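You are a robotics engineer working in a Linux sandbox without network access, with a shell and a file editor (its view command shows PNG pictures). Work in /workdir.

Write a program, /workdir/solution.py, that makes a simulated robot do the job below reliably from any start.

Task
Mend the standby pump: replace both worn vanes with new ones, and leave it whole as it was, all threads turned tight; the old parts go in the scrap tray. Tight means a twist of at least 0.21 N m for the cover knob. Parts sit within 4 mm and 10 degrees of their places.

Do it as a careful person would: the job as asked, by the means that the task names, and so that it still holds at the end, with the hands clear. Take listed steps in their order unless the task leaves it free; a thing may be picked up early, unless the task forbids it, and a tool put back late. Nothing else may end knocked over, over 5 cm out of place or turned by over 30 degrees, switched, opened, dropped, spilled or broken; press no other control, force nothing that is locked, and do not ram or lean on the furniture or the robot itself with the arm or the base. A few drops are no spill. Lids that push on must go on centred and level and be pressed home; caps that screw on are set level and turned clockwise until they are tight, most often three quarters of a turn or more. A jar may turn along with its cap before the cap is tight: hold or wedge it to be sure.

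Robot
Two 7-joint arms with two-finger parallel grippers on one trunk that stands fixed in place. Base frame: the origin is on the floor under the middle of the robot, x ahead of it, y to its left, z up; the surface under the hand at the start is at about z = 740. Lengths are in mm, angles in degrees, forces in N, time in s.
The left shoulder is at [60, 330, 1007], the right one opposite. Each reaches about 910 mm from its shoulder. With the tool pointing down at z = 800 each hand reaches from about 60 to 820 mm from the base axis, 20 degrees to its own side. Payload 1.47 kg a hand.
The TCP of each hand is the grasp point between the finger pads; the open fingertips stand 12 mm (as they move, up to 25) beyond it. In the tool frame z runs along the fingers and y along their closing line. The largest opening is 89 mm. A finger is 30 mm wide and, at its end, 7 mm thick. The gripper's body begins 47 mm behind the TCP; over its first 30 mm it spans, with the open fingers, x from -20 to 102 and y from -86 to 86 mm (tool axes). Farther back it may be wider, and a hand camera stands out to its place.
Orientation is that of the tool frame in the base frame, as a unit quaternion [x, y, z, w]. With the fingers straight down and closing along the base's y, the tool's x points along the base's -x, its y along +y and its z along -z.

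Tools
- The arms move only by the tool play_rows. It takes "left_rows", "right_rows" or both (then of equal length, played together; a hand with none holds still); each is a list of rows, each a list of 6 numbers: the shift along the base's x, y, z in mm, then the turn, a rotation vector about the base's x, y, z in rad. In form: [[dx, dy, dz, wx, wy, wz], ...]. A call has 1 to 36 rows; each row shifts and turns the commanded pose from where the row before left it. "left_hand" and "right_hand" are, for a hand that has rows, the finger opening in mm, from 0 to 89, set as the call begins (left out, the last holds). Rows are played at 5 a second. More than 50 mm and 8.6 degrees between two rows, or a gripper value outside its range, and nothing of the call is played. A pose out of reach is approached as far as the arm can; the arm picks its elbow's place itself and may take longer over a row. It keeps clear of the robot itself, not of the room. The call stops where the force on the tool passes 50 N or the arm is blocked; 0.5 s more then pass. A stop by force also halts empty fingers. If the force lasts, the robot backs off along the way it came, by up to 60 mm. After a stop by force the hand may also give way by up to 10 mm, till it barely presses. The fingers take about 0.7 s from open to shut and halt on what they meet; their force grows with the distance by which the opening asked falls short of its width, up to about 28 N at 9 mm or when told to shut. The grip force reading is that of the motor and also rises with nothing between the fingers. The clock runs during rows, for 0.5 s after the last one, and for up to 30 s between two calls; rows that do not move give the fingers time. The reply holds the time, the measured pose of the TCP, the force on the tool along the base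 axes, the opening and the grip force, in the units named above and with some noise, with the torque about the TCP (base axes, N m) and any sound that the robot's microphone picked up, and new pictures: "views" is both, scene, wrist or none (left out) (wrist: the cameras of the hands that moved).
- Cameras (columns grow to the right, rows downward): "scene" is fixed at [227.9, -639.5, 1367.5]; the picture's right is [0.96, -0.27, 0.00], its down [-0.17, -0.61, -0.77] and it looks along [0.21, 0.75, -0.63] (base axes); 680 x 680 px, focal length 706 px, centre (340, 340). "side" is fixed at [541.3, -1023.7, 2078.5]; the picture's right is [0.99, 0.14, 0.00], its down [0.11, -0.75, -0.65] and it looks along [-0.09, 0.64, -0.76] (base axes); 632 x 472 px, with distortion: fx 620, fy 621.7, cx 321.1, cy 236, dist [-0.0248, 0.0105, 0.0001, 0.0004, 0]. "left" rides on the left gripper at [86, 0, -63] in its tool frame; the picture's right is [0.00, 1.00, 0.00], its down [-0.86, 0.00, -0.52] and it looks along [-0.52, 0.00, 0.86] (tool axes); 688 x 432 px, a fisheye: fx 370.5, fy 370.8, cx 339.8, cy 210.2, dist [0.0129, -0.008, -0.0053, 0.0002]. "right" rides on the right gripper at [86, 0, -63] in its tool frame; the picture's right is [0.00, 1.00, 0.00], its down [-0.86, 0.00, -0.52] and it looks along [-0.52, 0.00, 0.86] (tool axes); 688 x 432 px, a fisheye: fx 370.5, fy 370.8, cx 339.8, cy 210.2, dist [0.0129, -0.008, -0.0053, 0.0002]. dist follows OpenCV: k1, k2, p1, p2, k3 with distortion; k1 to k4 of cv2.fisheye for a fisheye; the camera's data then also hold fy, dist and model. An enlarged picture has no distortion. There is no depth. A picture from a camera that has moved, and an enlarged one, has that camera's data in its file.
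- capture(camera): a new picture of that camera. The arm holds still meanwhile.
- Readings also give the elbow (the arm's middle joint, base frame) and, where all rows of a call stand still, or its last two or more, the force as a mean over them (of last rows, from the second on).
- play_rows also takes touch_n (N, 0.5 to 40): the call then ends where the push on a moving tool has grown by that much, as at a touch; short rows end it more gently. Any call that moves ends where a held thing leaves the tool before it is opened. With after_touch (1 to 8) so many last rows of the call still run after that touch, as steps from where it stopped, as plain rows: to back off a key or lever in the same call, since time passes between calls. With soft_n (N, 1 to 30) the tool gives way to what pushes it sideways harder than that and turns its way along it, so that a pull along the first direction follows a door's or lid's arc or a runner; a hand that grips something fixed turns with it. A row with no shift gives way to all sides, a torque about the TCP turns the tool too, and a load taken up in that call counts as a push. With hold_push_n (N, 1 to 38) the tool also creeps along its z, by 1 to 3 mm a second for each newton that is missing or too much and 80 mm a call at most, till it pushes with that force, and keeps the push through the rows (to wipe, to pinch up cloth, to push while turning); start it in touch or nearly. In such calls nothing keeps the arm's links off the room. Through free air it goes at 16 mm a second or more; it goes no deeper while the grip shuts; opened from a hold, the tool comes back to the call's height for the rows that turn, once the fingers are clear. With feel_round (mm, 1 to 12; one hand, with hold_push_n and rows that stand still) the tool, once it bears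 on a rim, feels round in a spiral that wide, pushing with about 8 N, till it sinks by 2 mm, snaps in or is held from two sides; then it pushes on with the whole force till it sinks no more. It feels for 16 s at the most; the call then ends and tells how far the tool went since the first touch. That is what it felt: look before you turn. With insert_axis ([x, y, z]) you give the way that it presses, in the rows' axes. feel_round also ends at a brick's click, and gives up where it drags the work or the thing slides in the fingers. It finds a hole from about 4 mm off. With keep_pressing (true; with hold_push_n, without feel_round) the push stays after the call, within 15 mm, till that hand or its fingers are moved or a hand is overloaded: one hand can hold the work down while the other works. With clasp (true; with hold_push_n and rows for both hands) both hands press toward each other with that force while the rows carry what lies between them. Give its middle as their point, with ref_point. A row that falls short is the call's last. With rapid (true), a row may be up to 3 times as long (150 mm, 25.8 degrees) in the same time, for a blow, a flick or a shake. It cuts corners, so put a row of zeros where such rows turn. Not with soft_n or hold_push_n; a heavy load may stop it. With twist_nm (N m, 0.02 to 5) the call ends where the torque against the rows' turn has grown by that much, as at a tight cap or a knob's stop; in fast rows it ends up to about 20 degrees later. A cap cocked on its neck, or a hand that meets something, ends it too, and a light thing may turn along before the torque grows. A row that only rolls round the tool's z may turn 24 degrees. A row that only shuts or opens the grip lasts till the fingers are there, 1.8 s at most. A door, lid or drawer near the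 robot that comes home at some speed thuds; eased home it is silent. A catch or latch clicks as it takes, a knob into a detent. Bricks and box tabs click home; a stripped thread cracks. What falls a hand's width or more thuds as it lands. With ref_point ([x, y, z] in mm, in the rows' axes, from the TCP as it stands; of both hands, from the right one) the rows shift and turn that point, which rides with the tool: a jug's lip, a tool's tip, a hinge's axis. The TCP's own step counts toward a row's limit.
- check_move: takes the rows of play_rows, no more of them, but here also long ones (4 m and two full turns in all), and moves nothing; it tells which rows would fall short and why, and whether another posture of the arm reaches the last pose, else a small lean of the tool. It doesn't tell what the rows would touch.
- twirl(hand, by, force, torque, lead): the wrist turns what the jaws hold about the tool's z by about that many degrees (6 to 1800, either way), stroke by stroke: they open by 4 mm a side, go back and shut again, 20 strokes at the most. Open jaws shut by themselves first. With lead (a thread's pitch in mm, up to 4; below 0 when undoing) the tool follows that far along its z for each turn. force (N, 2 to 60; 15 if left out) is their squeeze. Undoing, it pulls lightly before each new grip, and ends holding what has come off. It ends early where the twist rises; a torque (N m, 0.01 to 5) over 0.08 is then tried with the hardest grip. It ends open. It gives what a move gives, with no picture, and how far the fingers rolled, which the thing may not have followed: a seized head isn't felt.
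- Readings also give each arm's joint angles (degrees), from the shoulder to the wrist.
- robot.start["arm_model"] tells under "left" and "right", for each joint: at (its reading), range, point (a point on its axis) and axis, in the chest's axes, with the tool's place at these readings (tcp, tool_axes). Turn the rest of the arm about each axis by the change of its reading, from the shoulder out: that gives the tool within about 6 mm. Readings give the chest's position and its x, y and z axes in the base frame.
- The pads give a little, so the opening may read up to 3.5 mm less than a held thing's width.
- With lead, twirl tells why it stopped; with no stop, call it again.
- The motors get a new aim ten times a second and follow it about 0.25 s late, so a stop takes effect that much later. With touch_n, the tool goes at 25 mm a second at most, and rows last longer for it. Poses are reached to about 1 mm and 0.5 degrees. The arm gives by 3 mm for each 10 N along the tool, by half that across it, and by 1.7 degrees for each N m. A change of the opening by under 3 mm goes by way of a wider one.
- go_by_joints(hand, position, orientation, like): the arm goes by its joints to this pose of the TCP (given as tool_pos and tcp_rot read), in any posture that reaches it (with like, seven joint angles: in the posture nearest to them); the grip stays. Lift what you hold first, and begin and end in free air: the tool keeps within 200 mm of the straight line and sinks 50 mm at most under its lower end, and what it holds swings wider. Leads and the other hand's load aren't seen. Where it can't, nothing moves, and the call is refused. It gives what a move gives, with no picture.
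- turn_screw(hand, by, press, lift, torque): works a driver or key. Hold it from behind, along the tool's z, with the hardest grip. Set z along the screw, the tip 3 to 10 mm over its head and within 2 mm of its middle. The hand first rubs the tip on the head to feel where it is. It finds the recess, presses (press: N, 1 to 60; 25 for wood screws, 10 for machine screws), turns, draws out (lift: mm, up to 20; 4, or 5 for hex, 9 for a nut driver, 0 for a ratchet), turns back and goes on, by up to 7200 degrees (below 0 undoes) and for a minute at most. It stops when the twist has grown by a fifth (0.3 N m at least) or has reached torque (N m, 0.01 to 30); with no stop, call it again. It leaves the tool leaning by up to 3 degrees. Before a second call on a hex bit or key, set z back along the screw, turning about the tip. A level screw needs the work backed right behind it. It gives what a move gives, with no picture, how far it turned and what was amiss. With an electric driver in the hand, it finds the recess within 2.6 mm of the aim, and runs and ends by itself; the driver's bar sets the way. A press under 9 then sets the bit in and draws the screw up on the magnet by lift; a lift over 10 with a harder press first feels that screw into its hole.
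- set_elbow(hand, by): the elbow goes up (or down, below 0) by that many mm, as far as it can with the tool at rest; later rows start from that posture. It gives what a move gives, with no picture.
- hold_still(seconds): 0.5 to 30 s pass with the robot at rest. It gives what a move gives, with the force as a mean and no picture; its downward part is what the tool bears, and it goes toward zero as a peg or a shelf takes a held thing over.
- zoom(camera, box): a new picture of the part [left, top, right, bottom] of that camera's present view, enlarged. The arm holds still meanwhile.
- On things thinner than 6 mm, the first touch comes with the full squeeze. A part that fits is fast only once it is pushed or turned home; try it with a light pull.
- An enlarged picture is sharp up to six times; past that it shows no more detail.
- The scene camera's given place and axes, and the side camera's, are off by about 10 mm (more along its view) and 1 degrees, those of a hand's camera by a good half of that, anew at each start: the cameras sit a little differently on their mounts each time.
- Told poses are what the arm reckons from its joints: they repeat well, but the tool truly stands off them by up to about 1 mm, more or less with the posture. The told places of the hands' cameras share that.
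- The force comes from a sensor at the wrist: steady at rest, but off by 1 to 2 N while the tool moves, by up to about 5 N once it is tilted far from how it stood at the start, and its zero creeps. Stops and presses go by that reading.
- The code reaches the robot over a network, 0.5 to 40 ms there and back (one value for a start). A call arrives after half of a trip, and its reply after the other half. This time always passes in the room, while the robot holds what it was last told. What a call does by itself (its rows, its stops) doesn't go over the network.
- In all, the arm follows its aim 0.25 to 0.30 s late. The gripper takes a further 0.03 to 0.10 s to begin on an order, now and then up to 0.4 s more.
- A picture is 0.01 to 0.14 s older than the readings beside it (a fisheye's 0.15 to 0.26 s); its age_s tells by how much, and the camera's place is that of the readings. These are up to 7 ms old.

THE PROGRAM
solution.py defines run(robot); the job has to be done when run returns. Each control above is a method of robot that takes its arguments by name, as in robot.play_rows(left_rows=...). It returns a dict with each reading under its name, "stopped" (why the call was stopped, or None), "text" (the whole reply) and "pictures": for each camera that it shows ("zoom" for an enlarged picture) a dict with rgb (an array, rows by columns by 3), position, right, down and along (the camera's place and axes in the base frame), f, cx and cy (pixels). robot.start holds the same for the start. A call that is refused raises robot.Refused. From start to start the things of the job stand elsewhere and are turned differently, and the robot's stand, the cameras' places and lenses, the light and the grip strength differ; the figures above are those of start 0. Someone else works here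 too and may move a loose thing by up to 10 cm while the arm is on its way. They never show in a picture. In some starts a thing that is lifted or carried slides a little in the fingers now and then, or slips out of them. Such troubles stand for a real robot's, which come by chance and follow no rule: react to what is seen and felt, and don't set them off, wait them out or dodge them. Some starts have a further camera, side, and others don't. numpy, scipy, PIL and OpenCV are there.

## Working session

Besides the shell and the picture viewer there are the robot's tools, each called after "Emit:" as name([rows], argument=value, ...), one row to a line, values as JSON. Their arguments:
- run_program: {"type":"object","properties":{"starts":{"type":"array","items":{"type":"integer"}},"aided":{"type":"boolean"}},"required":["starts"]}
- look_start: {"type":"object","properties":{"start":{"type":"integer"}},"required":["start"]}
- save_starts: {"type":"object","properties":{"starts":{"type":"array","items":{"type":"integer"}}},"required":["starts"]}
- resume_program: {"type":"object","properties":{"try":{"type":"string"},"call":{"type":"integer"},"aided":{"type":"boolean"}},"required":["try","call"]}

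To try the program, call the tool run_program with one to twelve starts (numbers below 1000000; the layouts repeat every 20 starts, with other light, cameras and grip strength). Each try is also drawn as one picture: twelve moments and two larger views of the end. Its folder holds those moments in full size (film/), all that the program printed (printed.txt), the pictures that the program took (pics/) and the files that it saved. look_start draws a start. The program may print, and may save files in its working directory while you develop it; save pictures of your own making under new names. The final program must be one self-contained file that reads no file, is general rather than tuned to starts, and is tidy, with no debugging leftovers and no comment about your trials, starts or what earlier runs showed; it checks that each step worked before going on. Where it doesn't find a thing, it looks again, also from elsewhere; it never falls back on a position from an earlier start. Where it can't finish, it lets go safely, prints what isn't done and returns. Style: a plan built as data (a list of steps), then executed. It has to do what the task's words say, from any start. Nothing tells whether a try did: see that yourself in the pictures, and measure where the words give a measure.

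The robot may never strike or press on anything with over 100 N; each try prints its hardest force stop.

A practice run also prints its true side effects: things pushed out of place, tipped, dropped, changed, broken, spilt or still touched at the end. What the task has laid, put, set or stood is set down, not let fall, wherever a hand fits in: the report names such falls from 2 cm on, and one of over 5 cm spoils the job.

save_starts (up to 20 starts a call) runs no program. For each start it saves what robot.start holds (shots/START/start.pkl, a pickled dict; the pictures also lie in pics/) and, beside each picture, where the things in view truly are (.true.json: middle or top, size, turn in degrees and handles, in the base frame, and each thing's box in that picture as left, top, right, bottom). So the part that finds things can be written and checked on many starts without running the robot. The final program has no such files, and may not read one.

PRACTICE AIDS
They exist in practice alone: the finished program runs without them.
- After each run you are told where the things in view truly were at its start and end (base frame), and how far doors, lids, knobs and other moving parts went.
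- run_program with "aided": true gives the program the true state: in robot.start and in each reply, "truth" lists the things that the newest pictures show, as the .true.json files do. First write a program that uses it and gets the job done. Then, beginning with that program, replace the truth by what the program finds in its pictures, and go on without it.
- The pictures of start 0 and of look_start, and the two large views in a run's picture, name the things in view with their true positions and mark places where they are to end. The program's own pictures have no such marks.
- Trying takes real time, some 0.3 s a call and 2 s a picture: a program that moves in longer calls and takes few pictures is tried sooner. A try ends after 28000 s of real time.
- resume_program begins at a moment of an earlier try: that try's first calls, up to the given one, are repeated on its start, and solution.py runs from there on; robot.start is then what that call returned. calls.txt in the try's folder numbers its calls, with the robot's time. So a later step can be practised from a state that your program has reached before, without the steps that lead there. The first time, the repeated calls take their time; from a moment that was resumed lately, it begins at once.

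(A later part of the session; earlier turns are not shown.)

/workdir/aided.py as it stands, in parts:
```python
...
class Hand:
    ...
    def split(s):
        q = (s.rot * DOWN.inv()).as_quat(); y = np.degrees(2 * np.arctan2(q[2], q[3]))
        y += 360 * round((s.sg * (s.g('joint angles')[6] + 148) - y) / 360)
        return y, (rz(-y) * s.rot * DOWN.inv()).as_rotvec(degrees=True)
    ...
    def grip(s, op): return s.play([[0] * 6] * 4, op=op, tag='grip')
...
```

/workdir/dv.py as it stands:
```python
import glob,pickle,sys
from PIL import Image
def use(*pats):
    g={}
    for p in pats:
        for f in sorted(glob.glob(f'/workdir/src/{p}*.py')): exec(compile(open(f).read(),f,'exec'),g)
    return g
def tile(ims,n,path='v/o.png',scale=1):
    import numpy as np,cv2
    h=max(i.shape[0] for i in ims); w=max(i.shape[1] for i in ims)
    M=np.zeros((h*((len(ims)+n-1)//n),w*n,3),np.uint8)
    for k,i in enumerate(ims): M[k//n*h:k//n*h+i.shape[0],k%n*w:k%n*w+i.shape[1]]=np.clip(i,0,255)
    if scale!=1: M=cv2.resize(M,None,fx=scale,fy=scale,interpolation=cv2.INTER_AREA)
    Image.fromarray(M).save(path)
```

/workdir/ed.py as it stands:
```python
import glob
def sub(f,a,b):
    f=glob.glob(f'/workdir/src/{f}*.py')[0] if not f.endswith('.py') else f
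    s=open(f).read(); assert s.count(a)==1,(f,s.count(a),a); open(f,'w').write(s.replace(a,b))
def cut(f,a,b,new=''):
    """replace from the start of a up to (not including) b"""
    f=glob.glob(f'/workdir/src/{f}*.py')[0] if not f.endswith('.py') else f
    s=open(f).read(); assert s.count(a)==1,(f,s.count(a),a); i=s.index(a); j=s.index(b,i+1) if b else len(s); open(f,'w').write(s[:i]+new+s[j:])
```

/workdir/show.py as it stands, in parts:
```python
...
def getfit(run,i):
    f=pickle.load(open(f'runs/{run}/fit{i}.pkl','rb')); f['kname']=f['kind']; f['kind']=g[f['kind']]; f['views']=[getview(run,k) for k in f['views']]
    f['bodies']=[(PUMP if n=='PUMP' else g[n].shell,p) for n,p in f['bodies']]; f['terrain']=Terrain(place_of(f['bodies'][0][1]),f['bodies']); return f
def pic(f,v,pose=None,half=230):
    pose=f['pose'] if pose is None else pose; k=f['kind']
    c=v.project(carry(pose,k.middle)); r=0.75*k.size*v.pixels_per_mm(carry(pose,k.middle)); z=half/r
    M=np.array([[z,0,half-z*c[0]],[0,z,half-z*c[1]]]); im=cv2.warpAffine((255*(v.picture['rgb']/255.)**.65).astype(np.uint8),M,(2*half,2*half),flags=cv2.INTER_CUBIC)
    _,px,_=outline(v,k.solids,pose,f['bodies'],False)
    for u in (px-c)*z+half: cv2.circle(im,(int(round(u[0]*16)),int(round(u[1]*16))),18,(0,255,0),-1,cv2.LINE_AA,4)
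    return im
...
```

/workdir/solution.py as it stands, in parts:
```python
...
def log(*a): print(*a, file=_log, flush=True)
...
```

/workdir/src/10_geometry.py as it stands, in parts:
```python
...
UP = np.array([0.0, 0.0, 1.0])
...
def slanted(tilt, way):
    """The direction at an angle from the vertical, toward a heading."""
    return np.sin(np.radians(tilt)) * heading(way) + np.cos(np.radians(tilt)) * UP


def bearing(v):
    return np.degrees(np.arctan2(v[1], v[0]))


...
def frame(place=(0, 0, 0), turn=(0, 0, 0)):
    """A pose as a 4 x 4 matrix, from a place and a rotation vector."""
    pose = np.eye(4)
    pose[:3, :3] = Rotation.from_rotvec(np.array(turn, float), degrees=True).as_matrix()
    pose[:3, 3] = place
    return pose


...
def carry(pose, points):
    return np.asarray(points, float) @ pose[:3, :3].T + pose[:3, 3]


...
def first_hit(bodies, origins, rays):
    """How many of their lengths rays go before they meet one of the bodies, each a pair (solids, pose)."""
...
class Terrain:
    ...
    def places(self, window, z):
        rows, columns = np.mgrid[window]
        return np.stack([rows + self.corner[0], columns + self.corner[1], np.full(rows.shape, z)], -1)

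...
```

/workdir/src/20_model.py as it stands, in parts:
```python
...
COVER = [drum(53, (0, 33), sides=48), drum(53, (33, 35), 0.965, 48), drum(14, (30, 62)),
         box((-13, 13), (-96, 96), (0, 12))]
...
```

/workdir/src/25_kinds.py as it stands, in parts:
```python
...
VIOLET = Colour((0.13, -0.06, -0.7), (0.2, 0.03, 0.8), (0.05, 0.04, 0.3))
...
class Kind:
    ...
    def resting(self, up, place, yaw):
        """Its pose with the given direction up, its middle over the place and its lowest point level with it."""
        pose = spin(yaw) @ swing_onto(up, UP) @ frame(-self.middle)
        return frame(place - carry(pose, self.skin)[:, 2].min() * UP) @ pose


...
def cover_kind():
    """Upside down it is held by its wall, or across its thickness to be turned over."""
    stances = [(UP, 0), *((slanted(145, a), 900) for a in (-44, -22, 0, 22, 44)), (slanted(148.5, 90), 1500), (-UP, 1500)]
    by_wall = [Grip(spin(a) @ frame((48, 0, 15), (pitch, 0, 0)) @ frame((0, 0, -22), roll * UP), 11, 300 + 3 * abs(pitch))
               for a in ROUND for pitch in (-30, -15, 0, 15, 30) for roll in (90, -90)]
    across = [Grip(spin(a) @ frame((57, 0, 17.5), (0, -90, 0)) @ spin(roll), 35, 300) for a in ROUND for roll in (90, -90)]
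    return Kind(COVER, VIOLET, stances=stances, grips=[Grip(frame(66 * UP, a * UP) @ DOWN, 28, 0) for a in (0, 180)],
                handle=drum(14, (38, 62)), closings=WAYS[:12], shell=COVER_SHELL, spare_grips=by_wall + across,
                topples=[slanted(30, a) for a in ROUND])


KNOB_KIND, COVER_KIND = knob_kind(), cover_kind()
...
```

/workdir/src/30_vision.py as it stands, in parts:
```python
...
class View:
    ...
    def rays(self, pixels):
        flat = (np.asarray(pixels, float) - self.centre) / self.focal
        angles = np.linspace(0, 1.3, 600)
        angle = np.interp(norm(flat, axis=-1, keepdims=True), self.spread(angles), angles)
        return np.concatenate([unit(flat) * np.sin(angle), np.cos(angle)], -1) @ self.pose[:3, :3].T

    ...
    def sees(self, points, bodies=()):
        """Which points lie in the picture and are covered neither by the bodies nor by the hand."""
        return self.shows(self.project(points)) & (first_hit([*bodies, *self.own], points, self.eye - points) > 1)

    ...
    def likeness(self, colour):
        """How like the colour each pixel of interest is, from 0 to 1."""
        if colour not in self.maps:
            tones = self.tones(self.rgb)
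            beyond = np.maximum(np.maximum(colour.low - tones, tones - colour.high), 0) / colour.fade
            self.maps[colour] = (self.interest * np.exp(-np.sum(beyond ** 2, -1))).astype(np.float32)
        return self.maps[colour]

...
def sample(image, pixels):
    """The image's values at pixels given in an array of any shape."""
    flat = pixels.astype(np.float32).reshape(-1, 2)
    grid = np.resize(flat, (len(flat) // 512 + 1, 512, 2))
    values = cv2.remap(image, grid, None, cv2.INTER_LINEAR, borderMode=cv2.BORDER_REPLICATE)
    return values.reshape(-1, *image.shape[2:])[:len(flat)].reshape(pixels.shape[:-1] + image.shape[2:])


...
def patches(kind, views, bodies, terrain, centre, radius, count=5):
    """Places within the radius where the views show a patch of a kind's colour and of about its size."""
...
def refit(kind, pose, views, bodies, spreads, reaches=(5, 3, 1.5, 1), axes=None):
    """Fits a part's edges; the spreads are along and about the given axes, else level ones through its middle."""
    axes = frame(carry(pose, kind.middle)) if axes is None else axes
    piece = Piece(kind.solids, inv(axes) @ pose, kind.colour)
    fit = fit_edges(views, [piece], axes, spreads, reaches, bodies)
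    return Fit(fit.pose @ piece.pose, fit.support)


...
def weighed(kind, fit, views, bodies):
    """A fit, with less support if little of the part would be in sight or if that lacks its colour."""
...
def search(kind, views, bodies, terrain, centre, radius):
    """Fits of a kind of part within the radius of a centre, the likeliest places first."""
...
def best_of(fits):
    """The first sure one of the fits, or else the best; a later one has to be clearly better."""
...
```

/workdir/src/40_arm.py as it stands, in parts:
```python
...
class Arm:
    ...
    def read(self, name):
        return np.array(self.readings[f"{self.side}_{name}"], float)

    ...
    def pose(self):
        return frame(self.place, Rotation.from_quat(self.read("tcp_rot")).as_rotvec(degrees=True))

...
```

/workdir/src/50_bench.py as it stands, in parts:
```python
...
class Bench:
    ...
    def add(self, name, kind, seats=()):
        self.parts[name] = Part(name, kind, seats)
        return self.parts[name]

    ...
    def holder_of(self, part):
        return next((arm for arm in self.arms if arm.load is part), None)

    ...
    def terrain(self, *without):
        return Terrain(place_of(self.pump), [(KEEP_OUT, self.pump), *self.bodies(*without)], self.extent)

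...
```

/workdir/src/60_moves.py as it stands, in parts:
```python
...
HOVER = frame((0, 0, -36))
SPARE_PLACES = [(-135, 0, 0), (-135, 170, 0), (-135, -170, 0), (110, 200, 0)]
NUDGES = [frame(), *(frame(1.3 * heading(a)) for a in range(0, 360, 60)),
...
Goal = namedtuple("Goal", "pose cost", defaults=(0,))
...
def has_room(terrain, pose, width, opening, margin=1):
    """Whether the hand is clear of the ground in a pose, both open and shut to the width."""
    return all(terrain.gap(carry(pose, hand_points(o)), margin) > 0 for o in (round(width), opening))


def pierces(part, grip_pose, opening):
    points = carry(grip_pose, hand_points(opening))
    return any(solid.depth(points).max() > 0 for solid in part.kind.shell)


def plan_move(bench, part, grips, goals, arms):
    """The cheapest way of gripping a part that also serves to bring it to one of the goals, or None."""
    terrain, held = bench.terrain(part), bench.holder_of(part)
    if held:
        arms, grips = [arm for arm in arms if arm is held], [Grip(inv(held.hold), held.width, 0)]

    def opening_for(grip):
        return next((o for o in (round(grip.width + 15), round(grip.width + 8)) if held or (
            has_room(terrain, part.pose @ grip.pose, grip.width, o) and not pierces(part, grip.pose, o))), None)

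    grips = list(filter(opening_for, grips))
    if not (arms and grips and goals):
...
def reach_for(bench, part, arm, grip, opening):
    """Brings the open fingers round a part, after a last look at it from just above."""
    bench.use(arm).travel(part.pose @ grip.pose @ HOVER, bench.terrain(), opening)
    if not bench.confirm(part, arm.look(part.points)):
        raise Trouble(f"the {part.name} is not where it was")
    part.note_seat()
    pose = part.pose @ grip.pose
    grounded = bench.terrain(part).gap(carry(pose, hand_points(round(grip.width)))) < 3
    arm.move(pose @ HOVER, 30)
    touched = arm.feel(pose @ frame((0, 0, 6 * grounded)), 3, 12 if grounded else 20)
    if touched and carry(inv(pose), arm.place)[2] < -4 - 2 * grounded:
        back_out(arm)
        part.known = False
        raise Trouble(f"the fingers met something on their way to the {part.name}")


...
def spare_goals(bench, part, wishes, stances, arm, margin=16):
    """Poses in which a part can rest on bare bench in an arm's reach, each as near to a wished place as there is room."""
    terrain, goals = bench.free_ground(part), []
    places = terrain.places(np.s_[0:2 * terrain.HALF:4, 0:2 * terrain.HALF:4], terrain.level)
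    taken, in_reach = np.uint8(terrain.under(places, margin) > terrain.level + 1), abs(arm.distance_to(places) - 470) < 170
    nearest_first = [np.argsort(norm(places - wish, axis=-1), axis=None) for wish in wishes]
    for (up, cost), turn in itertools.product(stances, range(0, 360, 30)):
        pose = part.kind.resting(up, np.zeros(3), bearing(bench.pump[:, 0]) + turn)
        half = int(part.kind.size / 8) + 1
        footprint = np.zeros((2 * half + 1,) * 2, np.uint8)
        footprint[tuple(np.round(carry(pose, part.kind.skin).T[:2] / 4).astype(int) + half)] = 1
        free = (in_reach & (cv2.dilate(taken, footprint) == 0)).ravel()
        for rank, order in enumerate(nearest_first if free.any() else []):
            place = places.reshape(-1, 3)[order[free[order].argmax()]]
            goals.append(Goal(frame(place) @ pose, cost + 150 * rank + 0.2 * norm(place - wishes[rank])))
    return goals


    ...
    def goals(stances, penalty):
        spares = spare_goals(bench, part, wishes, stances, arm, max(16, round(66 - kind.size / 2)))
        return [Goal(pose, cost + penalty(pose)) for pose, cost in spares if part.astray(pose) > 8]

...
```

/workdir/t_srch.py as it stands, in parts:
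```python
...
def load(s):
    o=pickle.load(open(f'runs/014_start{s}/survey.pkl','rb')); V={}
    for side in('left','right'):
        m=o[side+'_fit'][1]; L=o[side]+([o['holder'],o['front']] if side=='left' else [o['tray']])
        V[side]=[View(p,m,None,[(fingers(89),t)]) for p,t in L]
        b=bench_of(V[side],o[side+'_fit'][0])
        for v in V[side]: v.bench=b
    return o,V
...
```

```bash
cd /workdir; for r in runs/029_*; do echo "== $r"; awk '/^STEP 8/{p=1} p' $r/log.txt | grep -E "DROP|TROUBLE|plan_move|DRAG|FAILED|STEP 9|true tilt" | awk '/true tilt/ && !/DROP/ && !/DRAG/{last=$0; next} {if(last!=""){n=split(last,a,"|"); sub(/.*sup/,"sup",a[1]); print "      ",a[1],a[2]; last=""} print}' | grep -v NONE | cut -c1-165 | head -${N:-14}; done
```

```text
== runs/029_start300
   plan_move cover 2x6 -> left w28 o43 c0 pick [420.5   9.1 856.  180.5   0.   -0. ] place [544.  249.  806.  180.5  -0.    0. ] (1.0s)
       sup 0.74 at [420.6   9.6 821. ] tilt 0.2 yaw 0.5   err [ 0.6 -0.4  0. ] true tilt 0 yaw -90.0 (0.1s)
   DELIBERATE DROP cover at [461.4  89.1 870.8] tilt 0.3 yaw 0.7 | err [ 0.4  0.1 -0.2] true tilt 0 yaw -90.0
TROUBLE the cover slipped out of the left hand (real 943s)
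       sup 0.71 at [580.9 126.7 773.5] tilt 158.0 yaw 55.9   err [ 0.9 -1.3  0.5] true tilt 157 yaw -31.0 (0.9s)
   plan_move cover 790x310 -> left w11 o26 c345 pick [532.6 119.7 810.2  87.9   7.   -0.2] place [519.5 158.3 784.2 160.9  28.   -1.6] (12.0s)
       sup 0.67 at [536.7 215.3 772.1] tilt 145.3 yaw -48.0   err [ 0.7 -0.7  0.1] true tilt 145 yaw 37.0 (0.1s)
   plan_move cover 1110x980 -> left w35 o50 c300 pick [549.6 257.9 810.2  10.2 -60.6  11.5] place [525.1 339.4 827.5 201.8 -59.5 -14.1] (7.6s)
       sup 0.67 at [522.8 302.4 770.9] tilt 0.0 yaw 63.6   err [ 0.8 -0.6 -0.1] true tilt 0 yaw 153.0 (0.4s)
STEP 9 find the worn vanes  call 227 real 1263s
== runs/029_start301
   plan_move cover 2x8 -> left w28 o43 c0 pick [419.5  10.1 856.  180.1   0.   -0. ] place [544.  250.  806.  180.1  -0.    0. ] (0.9s)
       sup 0.70 at [419.6  10.  821.3] tilt 0.5 yaw 0.3   err [-0.4  0.   0.3] true tilt 0 yaw -90.0 (0.1s)
   DELIBERATE DROP cover at [454.   76.3 871.8] tilt 0.5 yaw 0.3 | err [0.  0.3 0.8] true tilt 0 yaw -90.0
TROUBLE the cover slipped out of the left hand (real 978s)
       sup 0.72 at [544.5 146.4 773.3] tilt 145.0 yaw -155.3   err [-0.5 -0.6  1.3] true tilt 145 yaw -54.0 (1.2s)
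   plan_move cover 1100x325 -> left w11 o26 c300 pick [528.9 133.7 831.1 150.4 -33.7   9.4] place [518.4 170.6 777.8 152.1  34.   -8.4] (16.2s)
       sup 0.56 at [545.  224.9 773.1] tilt 145.3 yaw 26.1   err [-1.  -1.1  1.1] true tilt 145 yaw -53.0 (0.1s)
   plan_move cover 1136x1020 -> left w35 o50 c300 pick [540.7 264.5 816.1 176.6 -55.9  -3.6] place [544.1 169.9 828.5 180.1  60.    0.1] (13.3s)
       sup 0.68 at [581.3 184.7 777.6] tilt 3.5 yaw -27.3   err [-0.7 -0.3  0.6] true tilt 4 yaw 62.0 (0.2s)
   plan_move cover 1324x1020 -> left w28 o43 c101 pick [582.7 182.1 809.5 107.6  -0.3   0.9] place [561.2 217.4 802.7 105.1   3.3   0.9] (16.8s)
       sup 0.68 at [560.5 222.3 771.5] tilt 0.2 yaw -30.0   err [-0.5  0.3  0.5] true tilt 0 yaw 60.0 (0.1s)
STEP 9 find the worn vanes  call 226 real 1331s
== runs/029_start302
   plan_move cover 2x8 -> left w28 o43 c0 pick [419.6   9.9 856.  180.7  -0.    0. ] place [540.  250.  806.  180.7  -0.    0. ] (0.8s)
       sup 0.70 at [419.9  10.1 821.3] tilt 0.4 yaw 0.7   err [-0.1  0.1  0.3] true tilt 0 yaw -90.0 (0.2s)
   DELIBERATE DROP cover at [446.6  62.9 870.4] tilt 0.4 yaw 0.7 | err [-0.4 -0.1  0.4] true tilt 0 yaw -90.0
TROUBLE the cover slipped out of the left hand (real 936s)
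       sup 0.70 at [586.5 166.7 773.1] tilt 144.7 yaw -110.9   err [-0.5 -0.3  1.1] true tilt 145 yaw -24.0 (1.2s)
   plan_move cover 778x365 -> left w11 o26 c345 pick [553.2 178.9 822.7  94.8 -15.6  19.2] place [535.6 265.5 810.9  46.  -10.9  17. ] (11.9s)
       sup 0.62 at [555.  222.3 772.5] tilt 145.3 yaw -169.2   err [0.  0.3 0.5] true tilt 145 yaw -72.0 (0.1s)
   plan_move cover 1087x1260 -> left w35 o50 c300 pick [540.1 183.3 813.6 139.4  52.5 -25.3] place [540.9 276.  822.2 195.7 -57.8 -16.2] (7.9s)
       sup 0.70 at [558.1 243.4 771.2] tilt 0.0 yaw -33.7   err [-0.9  0.4  0.2] true tilt 0 yaw 56.0 (0.3s)
STEP 9 find the worn vanes  call 209 real 1226s
== runs/029_start304
   plan_move cover 2x8 -> left w28 o43 c0 pick [419.3   9.6 856.  180.2   0.   -0. ] place [543.  250.  806.  180.2  -0.    0. ] (0.8s)
       sup 0.72 at [419.4   9.9 821.3] tilt 0.2 yaw 0.3   err [-0.6 -0.1  0.3] true tilt 0 yaw -90.0 (0.1s)
TROUBLE the cover slipped out of the left hand (real 951s)
TROUBLE the left arm was stopped on its way: stopped in row 1 (left hand): the held thing left the tool; the commanded pose is now the measured one (real 953s)
       sup 0.68 at [546.4 170.3 772.6] tilt 145.3 yaw 45.5   err [-0.6 -0.7  0.6] true tilt 145 yaw -38.0 (0.6s)
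   plan_move cover 1120x335 -> left w11 o26 c345 pick [508.7 185.1 818.2  92.1 -17.   14.2] place [523.5 258.7 807.7  47.1 -14.3  14. ] (16.4s)
       sup 0.72 at [549.5 212.6 771.9] tilt 144.7 yaw 177.0   err [ 0.5  0.6 -0.1] true tilt 145 yaw -82.0 (0.0s)
   plan_move cover 1102x1050 -> left w35 o50 c300 pick [525.4 181.7 815.5 133.   42.2 -35.7] place [536.3 268.1 822.2 195.2 -57.9 -15.7] (7.5s)
       sup 0.65 at [547.3 233.1 770.6] tilt 0.0 yaw -34.2   err [-0.7 -0.9 -0.4] true tilt 0 yaw 56.0 (0.2s)
STEP 9 find the worn vanes  call 215 real 1229s
== runs/029_start306
   plan_move cover 2x8 -> left w28 o43 c0 pick [469.9 108.9 856.  180.7  -0.   -0. ] place [594.  349.  806.  180.7  -0.    0. ] (1.1s)
       sup 0.73 at [470.3 108.6 821.4] tilt 0.3 yaw 0.7   err [ 0.3 -1.4  0.4] true tilt 0 yaw -90.0 (0.1s)
   DELIBERATE DROP cover at [507.3 178.8 871.2] tilt 0.3 yaw 0.7 | err [ 0.3 -1.2  0.2] true tilt 0 yaw -90.0
TROUBLE the cover slipped out of the left hand (real 909s)
       sup 0.74 at [620.8 210.5 780.9] tilt 133.0 yaw 21.6   err [ 0.8 -1.5  0.9] true tilt 133 yaw -48.0 (0.6s)
   plan_move cover 765x355 -> left w11 o26 c345 pick [589.4 226.4 830.8 283.7 -29.5  20.5] place [540.9 -15.9 781.4 197.7 -29.7  -5.9] (14.4s)
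       sup 0.46 at [550.7 -75.4 773.6] tilt 146.1 yaw -59.4   err [-0.3 -1.4  1.6] true tilt 145 yaw -159.0 (0.2s)
   plan_move cover 1126x1080 -> left w35 o50 c300 pick [ 522.4 -106.1  814.7  154.7   45.8  -36.3] place [349.5  89.9 828.5 150.7 -52.3  29.4] (9.8s)
       sup 0.66 at [322.3  58.8 771.1] tilt 0.0 yaw 12.5   err [-0.7 -1.2  0.1] true tilt 0 yaw 102.0 (0.2s)
STEP 9 find the worn vanes  call 203 real 1213s
== runs/029_start307
   plan_move cover 2x12 -> left w28 o43 c0 pick [419.3 -41.  856.  180.1  -0.   -0. ] place [543.  199.  806.  180.1  -0.    0. ] (1.5s)
       sup 0.68 at [419.2 -40.7 821.5] tilt 0.4 yaw 0.4   err [-0.8 -0.7  0.5] true tilt 0 yaw -90.0 (0.2s)
   DELIBERATE DROP cover at [451.2  20.8 870.5] tilt 0.4 yaw 0.4 | err [ 0.2 -2.2  0.5] true tilt 0 yaw -90.0
TROUBLE the cover slipped out of the left hand (real 995s)
       sup 0.67 at [568.   73.4 773.6] tilt 157.4 yaw 73.5   err [-0.  -1.6  0.6] true tilt 157 yaw -15.0 (0.3s)
   plan_move cover 867x465 -> left w11 o26 c345 pick [552.2  28.6 812.  149.5   1.9   7.6] place [507.2 149.  792.6 104.8  19.4 -12.9] (12.3s)
       sup 0.76 at [556.6 176.1 772.6] tilt 145.3 yaw 29.2   err [-0.4 -0.9  0.6] true tilt 145 yaw -51.0 (0.3s)
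   plan_move cover 1110x1460 -> left w35 o50 c300 pick [545.5 217.7 812.3 171.2 -59.1  -9.7] place [555.1 118.9 828.5 180.1  60.    0.1] (11.9s)
       sup 0.73 at [572.7 141.6 776.7] tilt 3.6 yaw 145.7   err [-0.3 -1.4  0.7] true tilt 4 yaw 56.0 (0.3s)
   plan_move cover 2x12 -> left w28 o43 c0 pick [572.7 143.8 811.7 145.7  -3.6   0. ] place [543.  199.  806.  150.1   0.    0. ] (2.1s)
       sup 0.68 at [542.9 199.  771.8] tilt 0.2 yaw -29.6   err [-0.1 -1.   0.8] true tilt 0 yaw 60.0 (0.1s)
STEP 9 find the worn vanes  call 248 real 1328s
== runs/029_start311
   plan_move cover 2x10 -> left w28 o43 c0 pick [420.2 110.7 856.  180.5   0.   -0. ] place [544.  351.  806.  180.5  -0.    0. ] (0.8s)
       sup 0.63 at [420.1 110.4 821.1] tilt 0.2 yaw 0.7   err [0.1 0.4 0.1] true tilt 0 yaw -90.0 (0.0s)
   DELIBERATE DROP cover at [460.9 189.6 870.7] tilt 0.3 yaw 0.7 | err [-0.1  0.6 -0.3] true tilt 0 yaw -90.0
TROUBLE the cover slipped out of the left hand (real 896s)
       sup 0.70 at [552.5 287.2 772.9] tilt 145.2 yaw -83.6   err [0.5 0.2 0.9] true tilt 145 yaw -5.0 (0.3s)
   plan_move cover 1112x450 -> left w11 o26 c390 pick [522.1 329.6 803.4 227.4  -6.9  -0.9] place [597.6 327.7 808.  103.7   4.7   1.7] (11.0s)
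       sup 0.64 at [552.9 323.5 772.7] tilt 144.5 yaw -29.7   err [-0.1  1.5  0.7] true tilt 145 yaw -131.0 (0.1s)
   plan_move cover 1118x1350 -> left w28 o43 c208 pick [539.5 354.1 768.1 112.8 -49.7 -23.7] place [539.7 397.3 837.3 276.8 -60.7   1.9] (8.6s)
       sup 0.16 at [552.9 324.4 772.7] tilt 144.5 yaw 151.1   err [-14.1  10.4   0.7] true tilt 145 yaw -122.0 (0.1s)
TROUBLE the cover is not where it was (real 1175s)
       sup 0.23 at [561.2 296.4 777.1] tilt 125.6 yaw 170.3   err [-4.8 -0.6  5.1] true tilt 145 yaw -125.0 (0.2s)
   plan_move cover 1071x1350 -> left w35 o50 c300 pick [559.1 336.5 815.8 200.5 -54.1 -12.3] place [546.  280.7 822.2 165.5  58.1 -15. ] (7.3s)
       sup 0.64 at [565.  317.8 771.1] tilt 0.0 yaw 32.8   err [0.  0.8 0.1] true tilt 0 yaw 122.0 (0.3s)
STEP 9 find the worn vanes  call 253 real 1333s
== runs/029_start312
   plan_move cover 2x12 -> left w28 o43 c0 pick [471.2 111.4 856.  180.8   0.   -0. ] place [591.  355.  806.  180.8  -0.    0. ] (0.7s)
       sup 0.55 at [471.  111.1 821.2] tilt 0.2 yaw 0.9   err [1.  1.1 0.2] true tilt 0 yaw -90.0 (0.1s)
   DELIBERATE DROP cover at [506.3 183.  870.9] tilt 0.2 yaw 1.0 | err [ 1.3  0.  -0.1] true tilt 0 yaw -90.0
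TROUBLE the cover slipped out of the left hand (real 909s)
       sup 0.01 at [ 188.4 -247.1  636.4] tilt 162.3 yaw -87.1   err [-467.6 -545.1 -156.6] true tilt 90 yaw -11.0 (0.1s)
TROUBLE the cover was not found (real 1194s)
       sup 0.00 at [ 125.2 -230.4   53.2] tilt 80.0 yaw -150.2   err [-530.8 -528.4 -739.8] true tilt 90 yaw -11.0 (0.1s)
TROUBLE the cover was not found (real 1455s)
       sup 0.00 at [ 116.4 -181.7   38.8] tilt 131.7 yaw 56.0   err [-539.6 -479.7 -754.2] true tilt 90 yaw -11.0 (0.1s)
TROUBLE the cover was not found (real 1723s)
       sup 0.00 at [ 130.  -176.6   62.1] tilt 119.7 yaw 61.2   err [-526.  -474.6 -730.9] true tilt 90 yaw -11.0 (0.2s)
TROUBLE the cover was not found (real 2013s)
FAILED set the cover aside call 448
== runs/029_start313
   plan_move cover 2x6 -> left w28 o43 c0 pick [420.2   9.8 856.  179.7  -0.   -0. ] place [548.  250.  806.  179.7   0.    0. ] (0.9s)
       sup 0.70 at [420.2  10.4 821.2] tilt 0.4 yaw 0.0   err [0.2 0.4 0.2] true tilt 0 yaw -90.0 (0.0s)
   DELIBERATE DROP cover at [446.1  58.8 872.5] tilt 0.4 yaw -0.1 | err [ 0.1 -0.2  0.5] true tilt 0 yaw -90.0
TROUBLE the cover slipped out of the left hand (real 937s)
       sup 0.72 at [573.1 167.9 773. ] tilt 145.1 yaw -155.3   err [ 0.1 -1.1  1. ] true tilt 145 yaw -55.0 (1.4s)
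   plan_move cover 1042x285 -> left w11 o26 c300 pick [553.1 160.5 830.4 135.  -30.9  16.3] place [503.5 236.  777.2 150.7  32.4 -13.3] (16.7s)
       sup 0.72 at [528.1 291.3 772.8] tilt 145.5 yaw 45.9   err [ 0.1 -0.7  0.8] true tilt 145 yaw -40.0 (0.3s)
   plan_move cover 1127x800 -> left w35 o50 c300 pick [530.8 332.8 814.1 158.1 -57.5   8.3] place [227.9   6.3 813.3  89.7  -0.3 -60. ] (10.2s)
       sup 0.69 at [266.3   9.9 771.3] tilt 0.0 yaw -151.5   err [ 0.3 -0.1  0.3] true tilt 0 yaw -61.0 (0.3s)
STEP 9 find the worn vanes  call 228 real 1280s
== runs/029_start314
   plan_move cover 2x8 -> left w28 o43 c0 pick [420.7 -89.9 856.  179.8  -0.   -0. ] place [545.  150.  806.  179.8   0.    0. ] (1.0s)
       sup 0.71 at [420.8 -90.3 821.2] tilt 0.3 yaw 0.1   err [ 0.8 -0.3  0.2] true tilt 0 yaw -90.0 (0.1s)
   DELIBERATE DROP cover at [463.1 -11.4 870.9] tilt 0.3 yaw 0.2 | err [ 1.1 -0.4 -0.1] true tilt 0 yaw -90.0
TROUBLE the cover slipped out of the left hand (real 994s)
       sup 0.72 at [580.5  92.  772.7] tilt 145.3 yaw -133.6   err [ 0.5 -0.   0.7] true tilt 145 yaw -38.0 (1.7s)
   plan_move cover 966x1080 -> left w35 o50 c300 pick [563.7  56.6 816.3 154.1  49.9 -23.9] place [505.1 150.1 812.3 308.5  44.7 -41.7] (8.7s)
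       sup 0.72 at [526.7 178.7 771.5] tilt 0.0 yaw 60.1   err [ 0.7 -0.3  0.5] true tilt 0 yaw 150.0 (0.3s)
STEP 9 find the worn vanes  call 192 real 1199s
== runs/029_start316
   plan_move cover 2x12 -> left w28 o43 c0 pick [419.9  59.5 856.  179.9   0.   -0. ] place [544.  299.  806.  179.9   0.    0. ] (1.1s)
       sup 0.68 at [420.1  59.3 821.4] tilt 0.3 yaw 0.2   err [ 0.1 -0.7  0.4] true tilt 0 yaw -90.0 (0.1s)
   DELIBERATE DROP cover at [452.2 120.8 871.3] tilt 0.3 yaw 0.3 | err [ 0.2 -0.2  0.3] true tilt 0 yaw -90.0
TROUBLE the cover slipped out of the left hand (real 882s)
       sup 0.69 at [551.2 239.9 773.1] tilt 145.0 yaw -104.5   err [ 0.2 -0.1  1.1] true tilt 145 yaw -15.0 (1.3s)
   plan_move cover 1114x480 -> left w11 o26 c345 pick [519.8 238.  825.4 117.2 -20.5  16.5] place [528.8 307.8 807.7  46.8 -14.2  14.1] (24.9s)
       sup 0.62 at [554.3 261.4 772.3] tilt 144.6 yaw 176.5   err [ 0.3 -0.6  0.3] true tilt 145 yaw -82.0 (0.1s)
   plan_move cover 1108x480 -> left w11 o26 c345 pick [541.3 312.3 803.4 212.6 -13.5  15.4] place [539.9 315.3 800.4 213.  -17.2  11.6] (10.3s)
       sup 0.59 at [558.6 262.3 772.1] tilt 144.3 yaw 179.6   err [-0.4 -0.7  0.1] true tilt 145 yaw -80.0 (0.1s)
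   plan_move cover 1066x1500 -> left w35 o50 c300 pick [536.  230.8 816.  136.4  43.3 -33.4] place [545.6 317.2 822.2 194.9 -58.  -15.4] (6.9s)
       sup 0.65 at [560.6 280.3 771.1] tilt 0.0 yaw -33.3   err [-0.4 -0.7  0.1] true tilt 0 yaw 57.0 (0.2s)
STEP 9 find the worn vanes  call 222 real 1216s
== runs/029_start319
   plan_move cover 2x8 -> left w28 o43 c0 pick [420.  -89.7 856.  180.1   0.   -0. ] place [544.  150.  806.  180.1  -0.    0. ] (1.1s)
       sup 0.75 at [419.8 -89.8 821.4] tilt 0.4 yaw -0.4   err [-0.2  0.2  0.4] true tilt 0 yaw -90.0 (0.1s)
   DELIBERATE DROP cover at [451.5 -29.3 871.3] tilt 0.4 yaw -0.3 | err [-0.5 -0.3  0.3] true tilt 0 yaw -90.0
TROUBLE the cover slipped out of the left hand (real 953s)
       sup 0.73 at [550.1  49.9 773. ] tilt 145.2 yaw -123.7   err [ 0.1 -0.1  1. ] true tilt 145 yaw -30.0 (1.4s)
   plan_move cover 1093x330 -> left w11 o26 c345 pick [512.   69.1 816.7  86.5 -16.8  13.3] place [489.3 195.3 820.5  87.8 -15.1  17.5] (15.1s)
       sup 0.67 at [521.  178.2 773.6] tilt 145.8 yaw -124.2   err [0.  1.2 1.6] true tilt 145 yaw -33.0 (0.1s)
   plan_move cover 1144x1040 -> left w35 o50 c300 pick [497.6 145.9 816.5 151.1  46.5 -31.5] place [340.8 109.7 809.2  66.4  32.5  51.8] (22.3s)
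       sup 0.68 at [303.  132.9 771.2] tilt 0.0 yaw -27.4   err [-0.  -0.1  0.2] true tilt 0 yaw -117.0 (0.3s)
STEP 9 find the worn vanes  call 219 real 1250s
```

```bash
cd /workdir; awk '/^STEP 8/{p=1} p' runs/029_start312/log.txt | grep -E "polish" | cut -c1-150 | awk '{print $2,$5,$0}' | sort -k2 -r | head -6 | cut -d' ' -f3-; i=$(awk '/^STEP 8/{p=1} p' runs/029_start312/log.txt | grep -m1 polish | sed 's/.*polish \[\([0-9]*\)\].*/\1/'); echo first $i; python3 - <<E
from show import *
f=getfit('029_start312',$i); tile([v.picture['rgb'] for v in f['views']],2,scale=.8)
E
```

```text
   polish [212] COVER_KIND sup 0.43 at [302.1 360.  807.4] tilt 117.7 yaw 110.9 | err [-353.9   62.    14.4] true tilt 90 yaw -11.0 (0.0s)
   polish [58] COVER_KIND sup 0.39 at [504.4  80.3 723.5] tilt 178.9 yaw 81.9 | err [-151.6 -217.7  -69.5] true tilt 90 yaw -11.0 (0.3s)
   polish [204] COVER_KIND sup 0.36 at [659.7 118.2 856.3] tilt 140.8 yaw 153.4 | err [   3.7 -179.8   63.3] true tilt 90 yaw -11.0 (0.1s)
   polish [36] COVER_KIND sup 0.35 at [763.3 246.7 815.1] tilt 177.2 yaw -146.6 | err [107.3 -51.3  22.1] true tilt 90 yaw -11.0 (0.3s)
   polish [251] COVER_KIND sup 0.35 at [ 683.1 -222.4  983.3] tilt 10.7 yaw 106.6 | err [  27.1 -520.4  190.3] true tilt 90 yaw -11.0 (0.2s)
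   polish [151] COVER_KIND sup 0.34 at [664.1 114.8 852.5] tilt 139.0 yaw -164.7 | err [   8.1 -183.2   59.5] true tilt 90 yaw -11.0 (0.0s)
first 30
```

View /workdir/v/o.png

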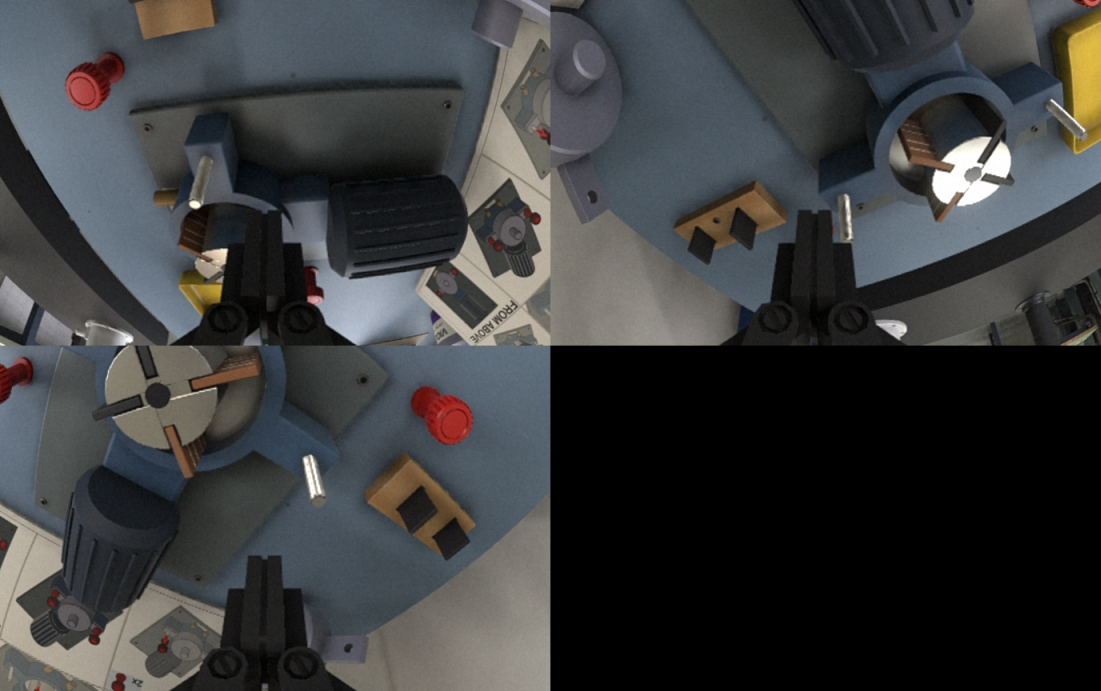

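```bash
cd /workdir; python3 - <<'E'
from ed import *
sub('25','''    stances = [(UP, 0), *((slanted(145, a), 900) for a in (-44, -22, 0, 22, 44)), (slanted(148.5, 90), 1500), (-UP, 1500)]''',
'''    stances = [(UP, 0), *((slanted(145, a), 900) for a in (-44, -22, 0, 22, 44)), (slanted(148.5, 90), 1500), (-UP, 1500),
               *((slanted(90, a), 3000) for a in (-24, 0, 24))]''')
sub('60','''SPARE_PLACES = [(-135, 0, 0), (-135, 170, 0), (-135, -170, 0), (110, 200, 0)]''','''SPARE_PLACES = [(110, 200, 0), (95, 270, 0), (-135, 0, 0), (-135, 170, 0), (-135, -170, 0)]''')
sub('60','''        for rank, order in enumerate(nearest_first if free.any() else []):
            place = places.reshape(-1, 3)[order[free[order].argmax()]]
            goals.append(Goal(frame(place) @ pose, cost + 150 * rank + 0.2 * norm(place - wishes[rank])))''','''        for order in nearest_first if free.any() else []:
            place = places.reshape(-1, 3)[order[free[order].argmax()]]
            goals.append(Goal(frame(place) @ pose, cost + 0.4 * norm(place - wishes[0])))''')
sub('60','''each as near to a wished place as there is room."""''','''each as near to a wished place as there is room.

    The first wish is the dearest."""''')
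sub('60','''    terrain, held = bench.terrain(part), bench.holder_of(part)
''','''    terrain, overall, held = bench.terrain(part), bench.terrain(), bench.holder_of(part)
''')
sub('60','''        return next((o for o in (round(grip.width + 15), round(grip.width + 8)) if held or (
            has_room(terrain, part.pose @ grip.pose, grip.width, o) and not pierces(part, grip.pose, o))), None)''','''        pose = part.pose @ grip.pose
        return next((o for o in (round(grip.width + 15), round(grip.width + 8)) if held or (
            has_room(terrain, pose, grip.width, o) and has_room(overall, pose @ HOVER, o, o) and not pierces(part, grip.pose, o))), None)''')
E
cat > t_edge.py <<'E'
from show import *
run='029_start312'; seen=set(); ims=[]
for i in range(30,110):
    r=pickle.load(open(f'runs/{run}/fit{i}.pkl','rb')); key=tuple(r['views'])
    if key in seen: continue
    seen.add(key); f=getfit(run,i); k=f['kind']; true=np.array([656,298,793.]); vis=[bool(v.sees(true[None])[0]) for v in f['views']]
    if sum(vis)<2: print(i,key,vis); continue
    t=time.time(); fits=[weighed(k,x,f['views'],f['bodies']) for x in search(k,f['views'],f['bodies'],f['terrain'],true+(-90,20,-40),200)]; b=best_of(fits)
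    print(i,key,vis,[round(x.support,2) for x in fits],b.pose is not None and carry(b.pose,k.middle)-true,'%.0fs'%(time.time()-t))
    if b.support>.4: pickle.dump(b.pose,open(f'v/pose_{run}_{i}.pkl','wb')); ims+=[pic(f,v,b.pose) for v in f['views'][:3]]
if ims: tile(ims[:6],3,scale=.6)
E
python3 t_edge.py
```

```text
30 (26, 27, 28) [False, True, False]
34 (26, 28) [False, False]
38 (29, 30, 31) [False, True, False]
42 (29, 31) [False, False]
46 (32, 33, 34) [True, True, True] [0.04, 0.13, 0.07, 0.07] [  89.06 -128.79    7.62] 6s
49 (32, 33) [True, True] [np.float64(0.01), np.float64(0.15), 0.06, 0.07] [ 41.97 -46.18  20.59] 3s
53 (35, 36, 37) [True, False, True] [np.float64(0.09), 0.17, 0.06, np.float64(0.15), np.float64(0.13), np.float64(0.12), 0.15] [  17.53 -107.11   47.98] 5s
57 (35, 37) [True, True] [np.float64(0.09), 0.17, 0.02, np.float64(0.12), 0.14, np.float64(0.14), np.float64(0.13)] [  17.53 -107.11   47.98] 4s
59 (38, 39, 40) [True, False, True] [0.15, 0.12, 0.07, 0.07, np.float64(0.0)] [-270.65  245.77   28.88] 7s
61 (38, 40) [True, True] [0.09, 0.03, 0.06, np.float64(0.04), np.float64(0.02)] [-353.99  193.38   30.26] 5s
63 (38, 39) [True, False]
67 (41, 42, 43) [False, False, False]
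71 (42, 43) [False, False]
73 (44, 45) [False, False]
75 (46,) [False]
79 (47, 48) [False, False]
81 (49, 47) [False, False]
83 (49, 47, 48) [False, False, False]
85 (50, 51, 52) [True, True, True] [0.3, 0.03, 0.09, 0.1, 0.08, np.float64(0.15), np.float64(0.11), np.float64(0.07)] [-141.07   62.46   49.12] 6s
89 (50,) [True]
91 (53, 54, 55) [True, True, False] [np.float64(0.01), np.float64(0.02), np.float64(0.07), 0.34, 0.13, 0.12, 0.16, 0.02, 0.05] [-221.78   68.32   29.97] 5s
97 (53,) [True]
101 (56, 57, 58) [True, True, True] [0.13, 0.12, 0.08, 0.06] [  72.39 -105.     36.55] 5s
104 (56, 58) [True, True] [0.13, 0.12, np.float64(0.05), np.float64(0.03)] [  72.39 -105.     36.55] 4s
106 (56, 57) [True, True] [np.float64(0.16), np.float64(0.17), 0.08, 0.07] [ 37.93 -53.43  35.79] 3s
```

```bash
cd /workdir; python3 - <<'E'
from show import *
f=getfit('029_start312',46); k=f['kind']; true=np.array([656,298,793.])
print(patches(k,f['views'],f['bodies'],f['terrain'],true+(-90,20,-40),200))
print([t for t in f['truth'] if 'cover' in t['name'] and 'knob' not in t['name']])
tile([v.picture['rgb'] for v in f['views']]+[np.dstack([255*v.likeness(VIOLET)]*3) for v in f['views']],3,scale=.6)
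E
```

```text
[[446.  493.  786.5]
 [736.  218.  786.5]
 [581.  188.  756.2]
 [431.  128.  863.5]]
[{'name': 'pump cover', 'centre': [656.0, 298.0, 793.0], 'size': [192.0, 106.0, 62.0], 'yaw': -11.0, 'tilt': 90, 'foot_top_z': [709.0, 877.0]}]
```

View /workdir/v/o.png

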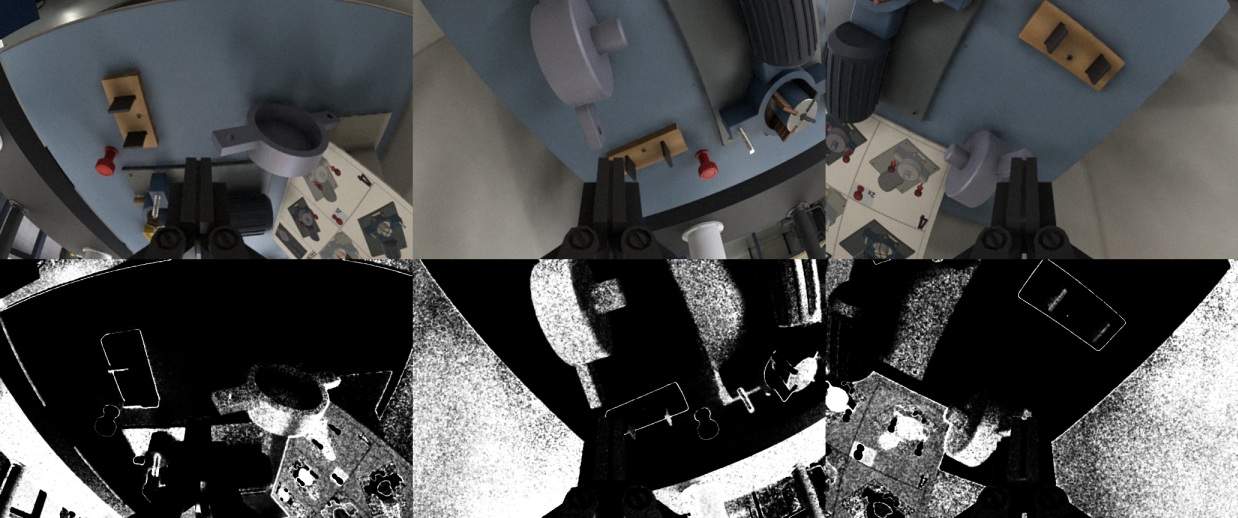

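```bash
cd /workdir; cat > t_tone2.py <<'E'
from show import *
import re
np.set_printoptions(precision=2,suppress=True,linewidth=200)
def tones(f,pose):
    out=[]
    for v in f['views']:
        px=np.stack(np.meshgrid(*[np.arange(0,n,4) for n in v.size]),-1).reshape(-1,2).astype(float); rays=v.rays(px)
        d=first_hit([(COVER,pose)],v.eye,rays); o=first_hit([*f['bodies'],*v.own],v.eye,rays); m=(d<o).reshape(-1,len(range(0,v.size[0],4)))
        m=ndimage.binary_erosion(m,iterations=3).ravel(); out.append(v.tones(sample(v.rgb,px[m])))
    return np.vstack(out)
def rep(name,T):
    lk=lambda c:np.exp(-np.sum((np.maximum(np.maximum(c.low-T,T-c.high),0)/c.fade)**2,-1)).mean()
    print(name,len(T),*[np.percentile(T[:,k],[5,50,95]) for k in range(3)],'like %.2f'%lk(VIOLET),'| dark',np.median(T[T[:,2]<np.percentile(T[:,2],20)],0),'light',np.median(T[T[:,2]>np.percentile(T[:,2],80)],0))
f=getfit('029_start312',46); best=None
for yaw in (-11,169):
  for a in (-24,24):
    for s in (0,):
        p=COVER_KIND.resting(slanted(90,a),np.array([656,298,740.]),0); ear=p[:3,1]; p=COVER_KIND.resting(slanted(90,a),np.array([656,298,740.]),yaw-bearing(ear)); r=refit(COVER_KIND,p,f['views'],f['bodies'],(6,6,5,10,10,10),(13,4,2.5,1.5,1))
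        print(yaw,a,r.support); best=r if best is None or r.support>best.support else best
pickle.dump(best.pose,open('v/pose_029_start312_46.pkl','wb')); print(carry(best.pose,COVER_KIND.middle),best.pose[2,:3]); rep('312',tones(f,best.pose))
for L in sorted(glob.glob('runs/029*/log.txt')):
    run=L.split('/')[1]; ids=re.findall(r'polish \[(\d+)\] COVER_KIND sup 0.[67].*true tilt 1[345]',open(L).read())
    if ids: f=getfit(run,int(ids[0])); rep(run[-3:]+':'+ids[0],tones(f,f['pose']))
E
python3 t_tone2.py
```

```text
-11 -24 0.0973692059494156
-11 24 0.10601339975735119
169 -24 0.3009033154208815
169 24 0.40969435107808333
[657.09 299.79 792.7 ] [ 0.93  0.37 -0.  ]
312 2003 [0.09 0.13 0.16] [0.03 0.06 0.12] [-1.53 -0.25  0.11] like 0.47 | dark [ 0.13  0.08 -1.31] light [ 0.14  0.05 -0.03]
300:36 3673 [0.08 0.14 0.16] [-0.03 -0.    0.07] [-1.08 -0.31  0.17] like 0.77 | dark [ 0.12  0.03 -0.91] light [ 0.15 -0.02  0.14]
301:30 2837 [0.09 0.12 0.14] [-0.03  0.    0.05] [-0.99 -0.23  0.08] like 0.82 | dark [ 0.11  0.03 -0.84] light [0.11 0.02 0.07]
302:34 1167 [0.12 0.14 0.16] [-0.07 -0.03  0.01] [-1.28 -0.1   0.13] like 0.88 | dark [ 0.14 -0.01 -1.02] light [ 0.14 -0.03  0.1 ]
304:20 1018 [0.1  0.11 0.14] [-0.03  0.    0.03] [-0.92 -0.11  0.2 ] like 0.84 | dark [ 0.11  0.01 -0.77] light [0.11 0.02 0.16]
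306:29 2688 [0.1  0.13 0.16] [-0.05 -0.02  0.03] [-1.36 -0.29  0.18] like 0.74 | dark [ 0.13  0.   -1.16] light [ 0.14 -0.02  0.12]
307:30 3317 [0.1  0.13 0.14] [-0.07 -0.03  0.02] [-1.19 -0.53 -0.08] like 0.84 | dark [ 0.13 -0.01 -0.96] light [ 0.13 -0.05 -0.11]
311:42 11979 [0.1  0.13 0.15] [0.01 0.05 0.11] [-1.35 -0.35  0.09] like 0.59 | dark [ 0.13  0.09 -1.16] light [0.13 0.06 0.05]
313:23 1026 [0.12 0.13 0.15] [-0.06 -0.01  0.01] [-1.11 -0.19  0.  ] like 0.89 | dark [ 0.14 -0.01 -0.99] light [ 0.13 -0.01 -0.02]
314:30 1476 [0.13 0.14 0.15] [-0.05 -0.01  0.02] [-1.24 -0.15  0.09] like 0.86 | dark [ 0.14  0.   -1.03] light [ 0.13 -0.01  0.08]
316:23 1261 [0.11 0.12 0.14] [-0.08 -0.03  0.  ] [-0.95  0.    0.28] like 0.88 | dark [ 0.12 -0.04 -0.73] light [ 0.12 -0.01  0.23]
319:25 2568 [0.1  0.12 0.15] [-0.05 -0.02  0.03] [-1.07 -0.11  0.2 ] like 0.83 | dark [ 0.12  0.01 -0.92] light [ 0.12 -0.01  0.16]
```

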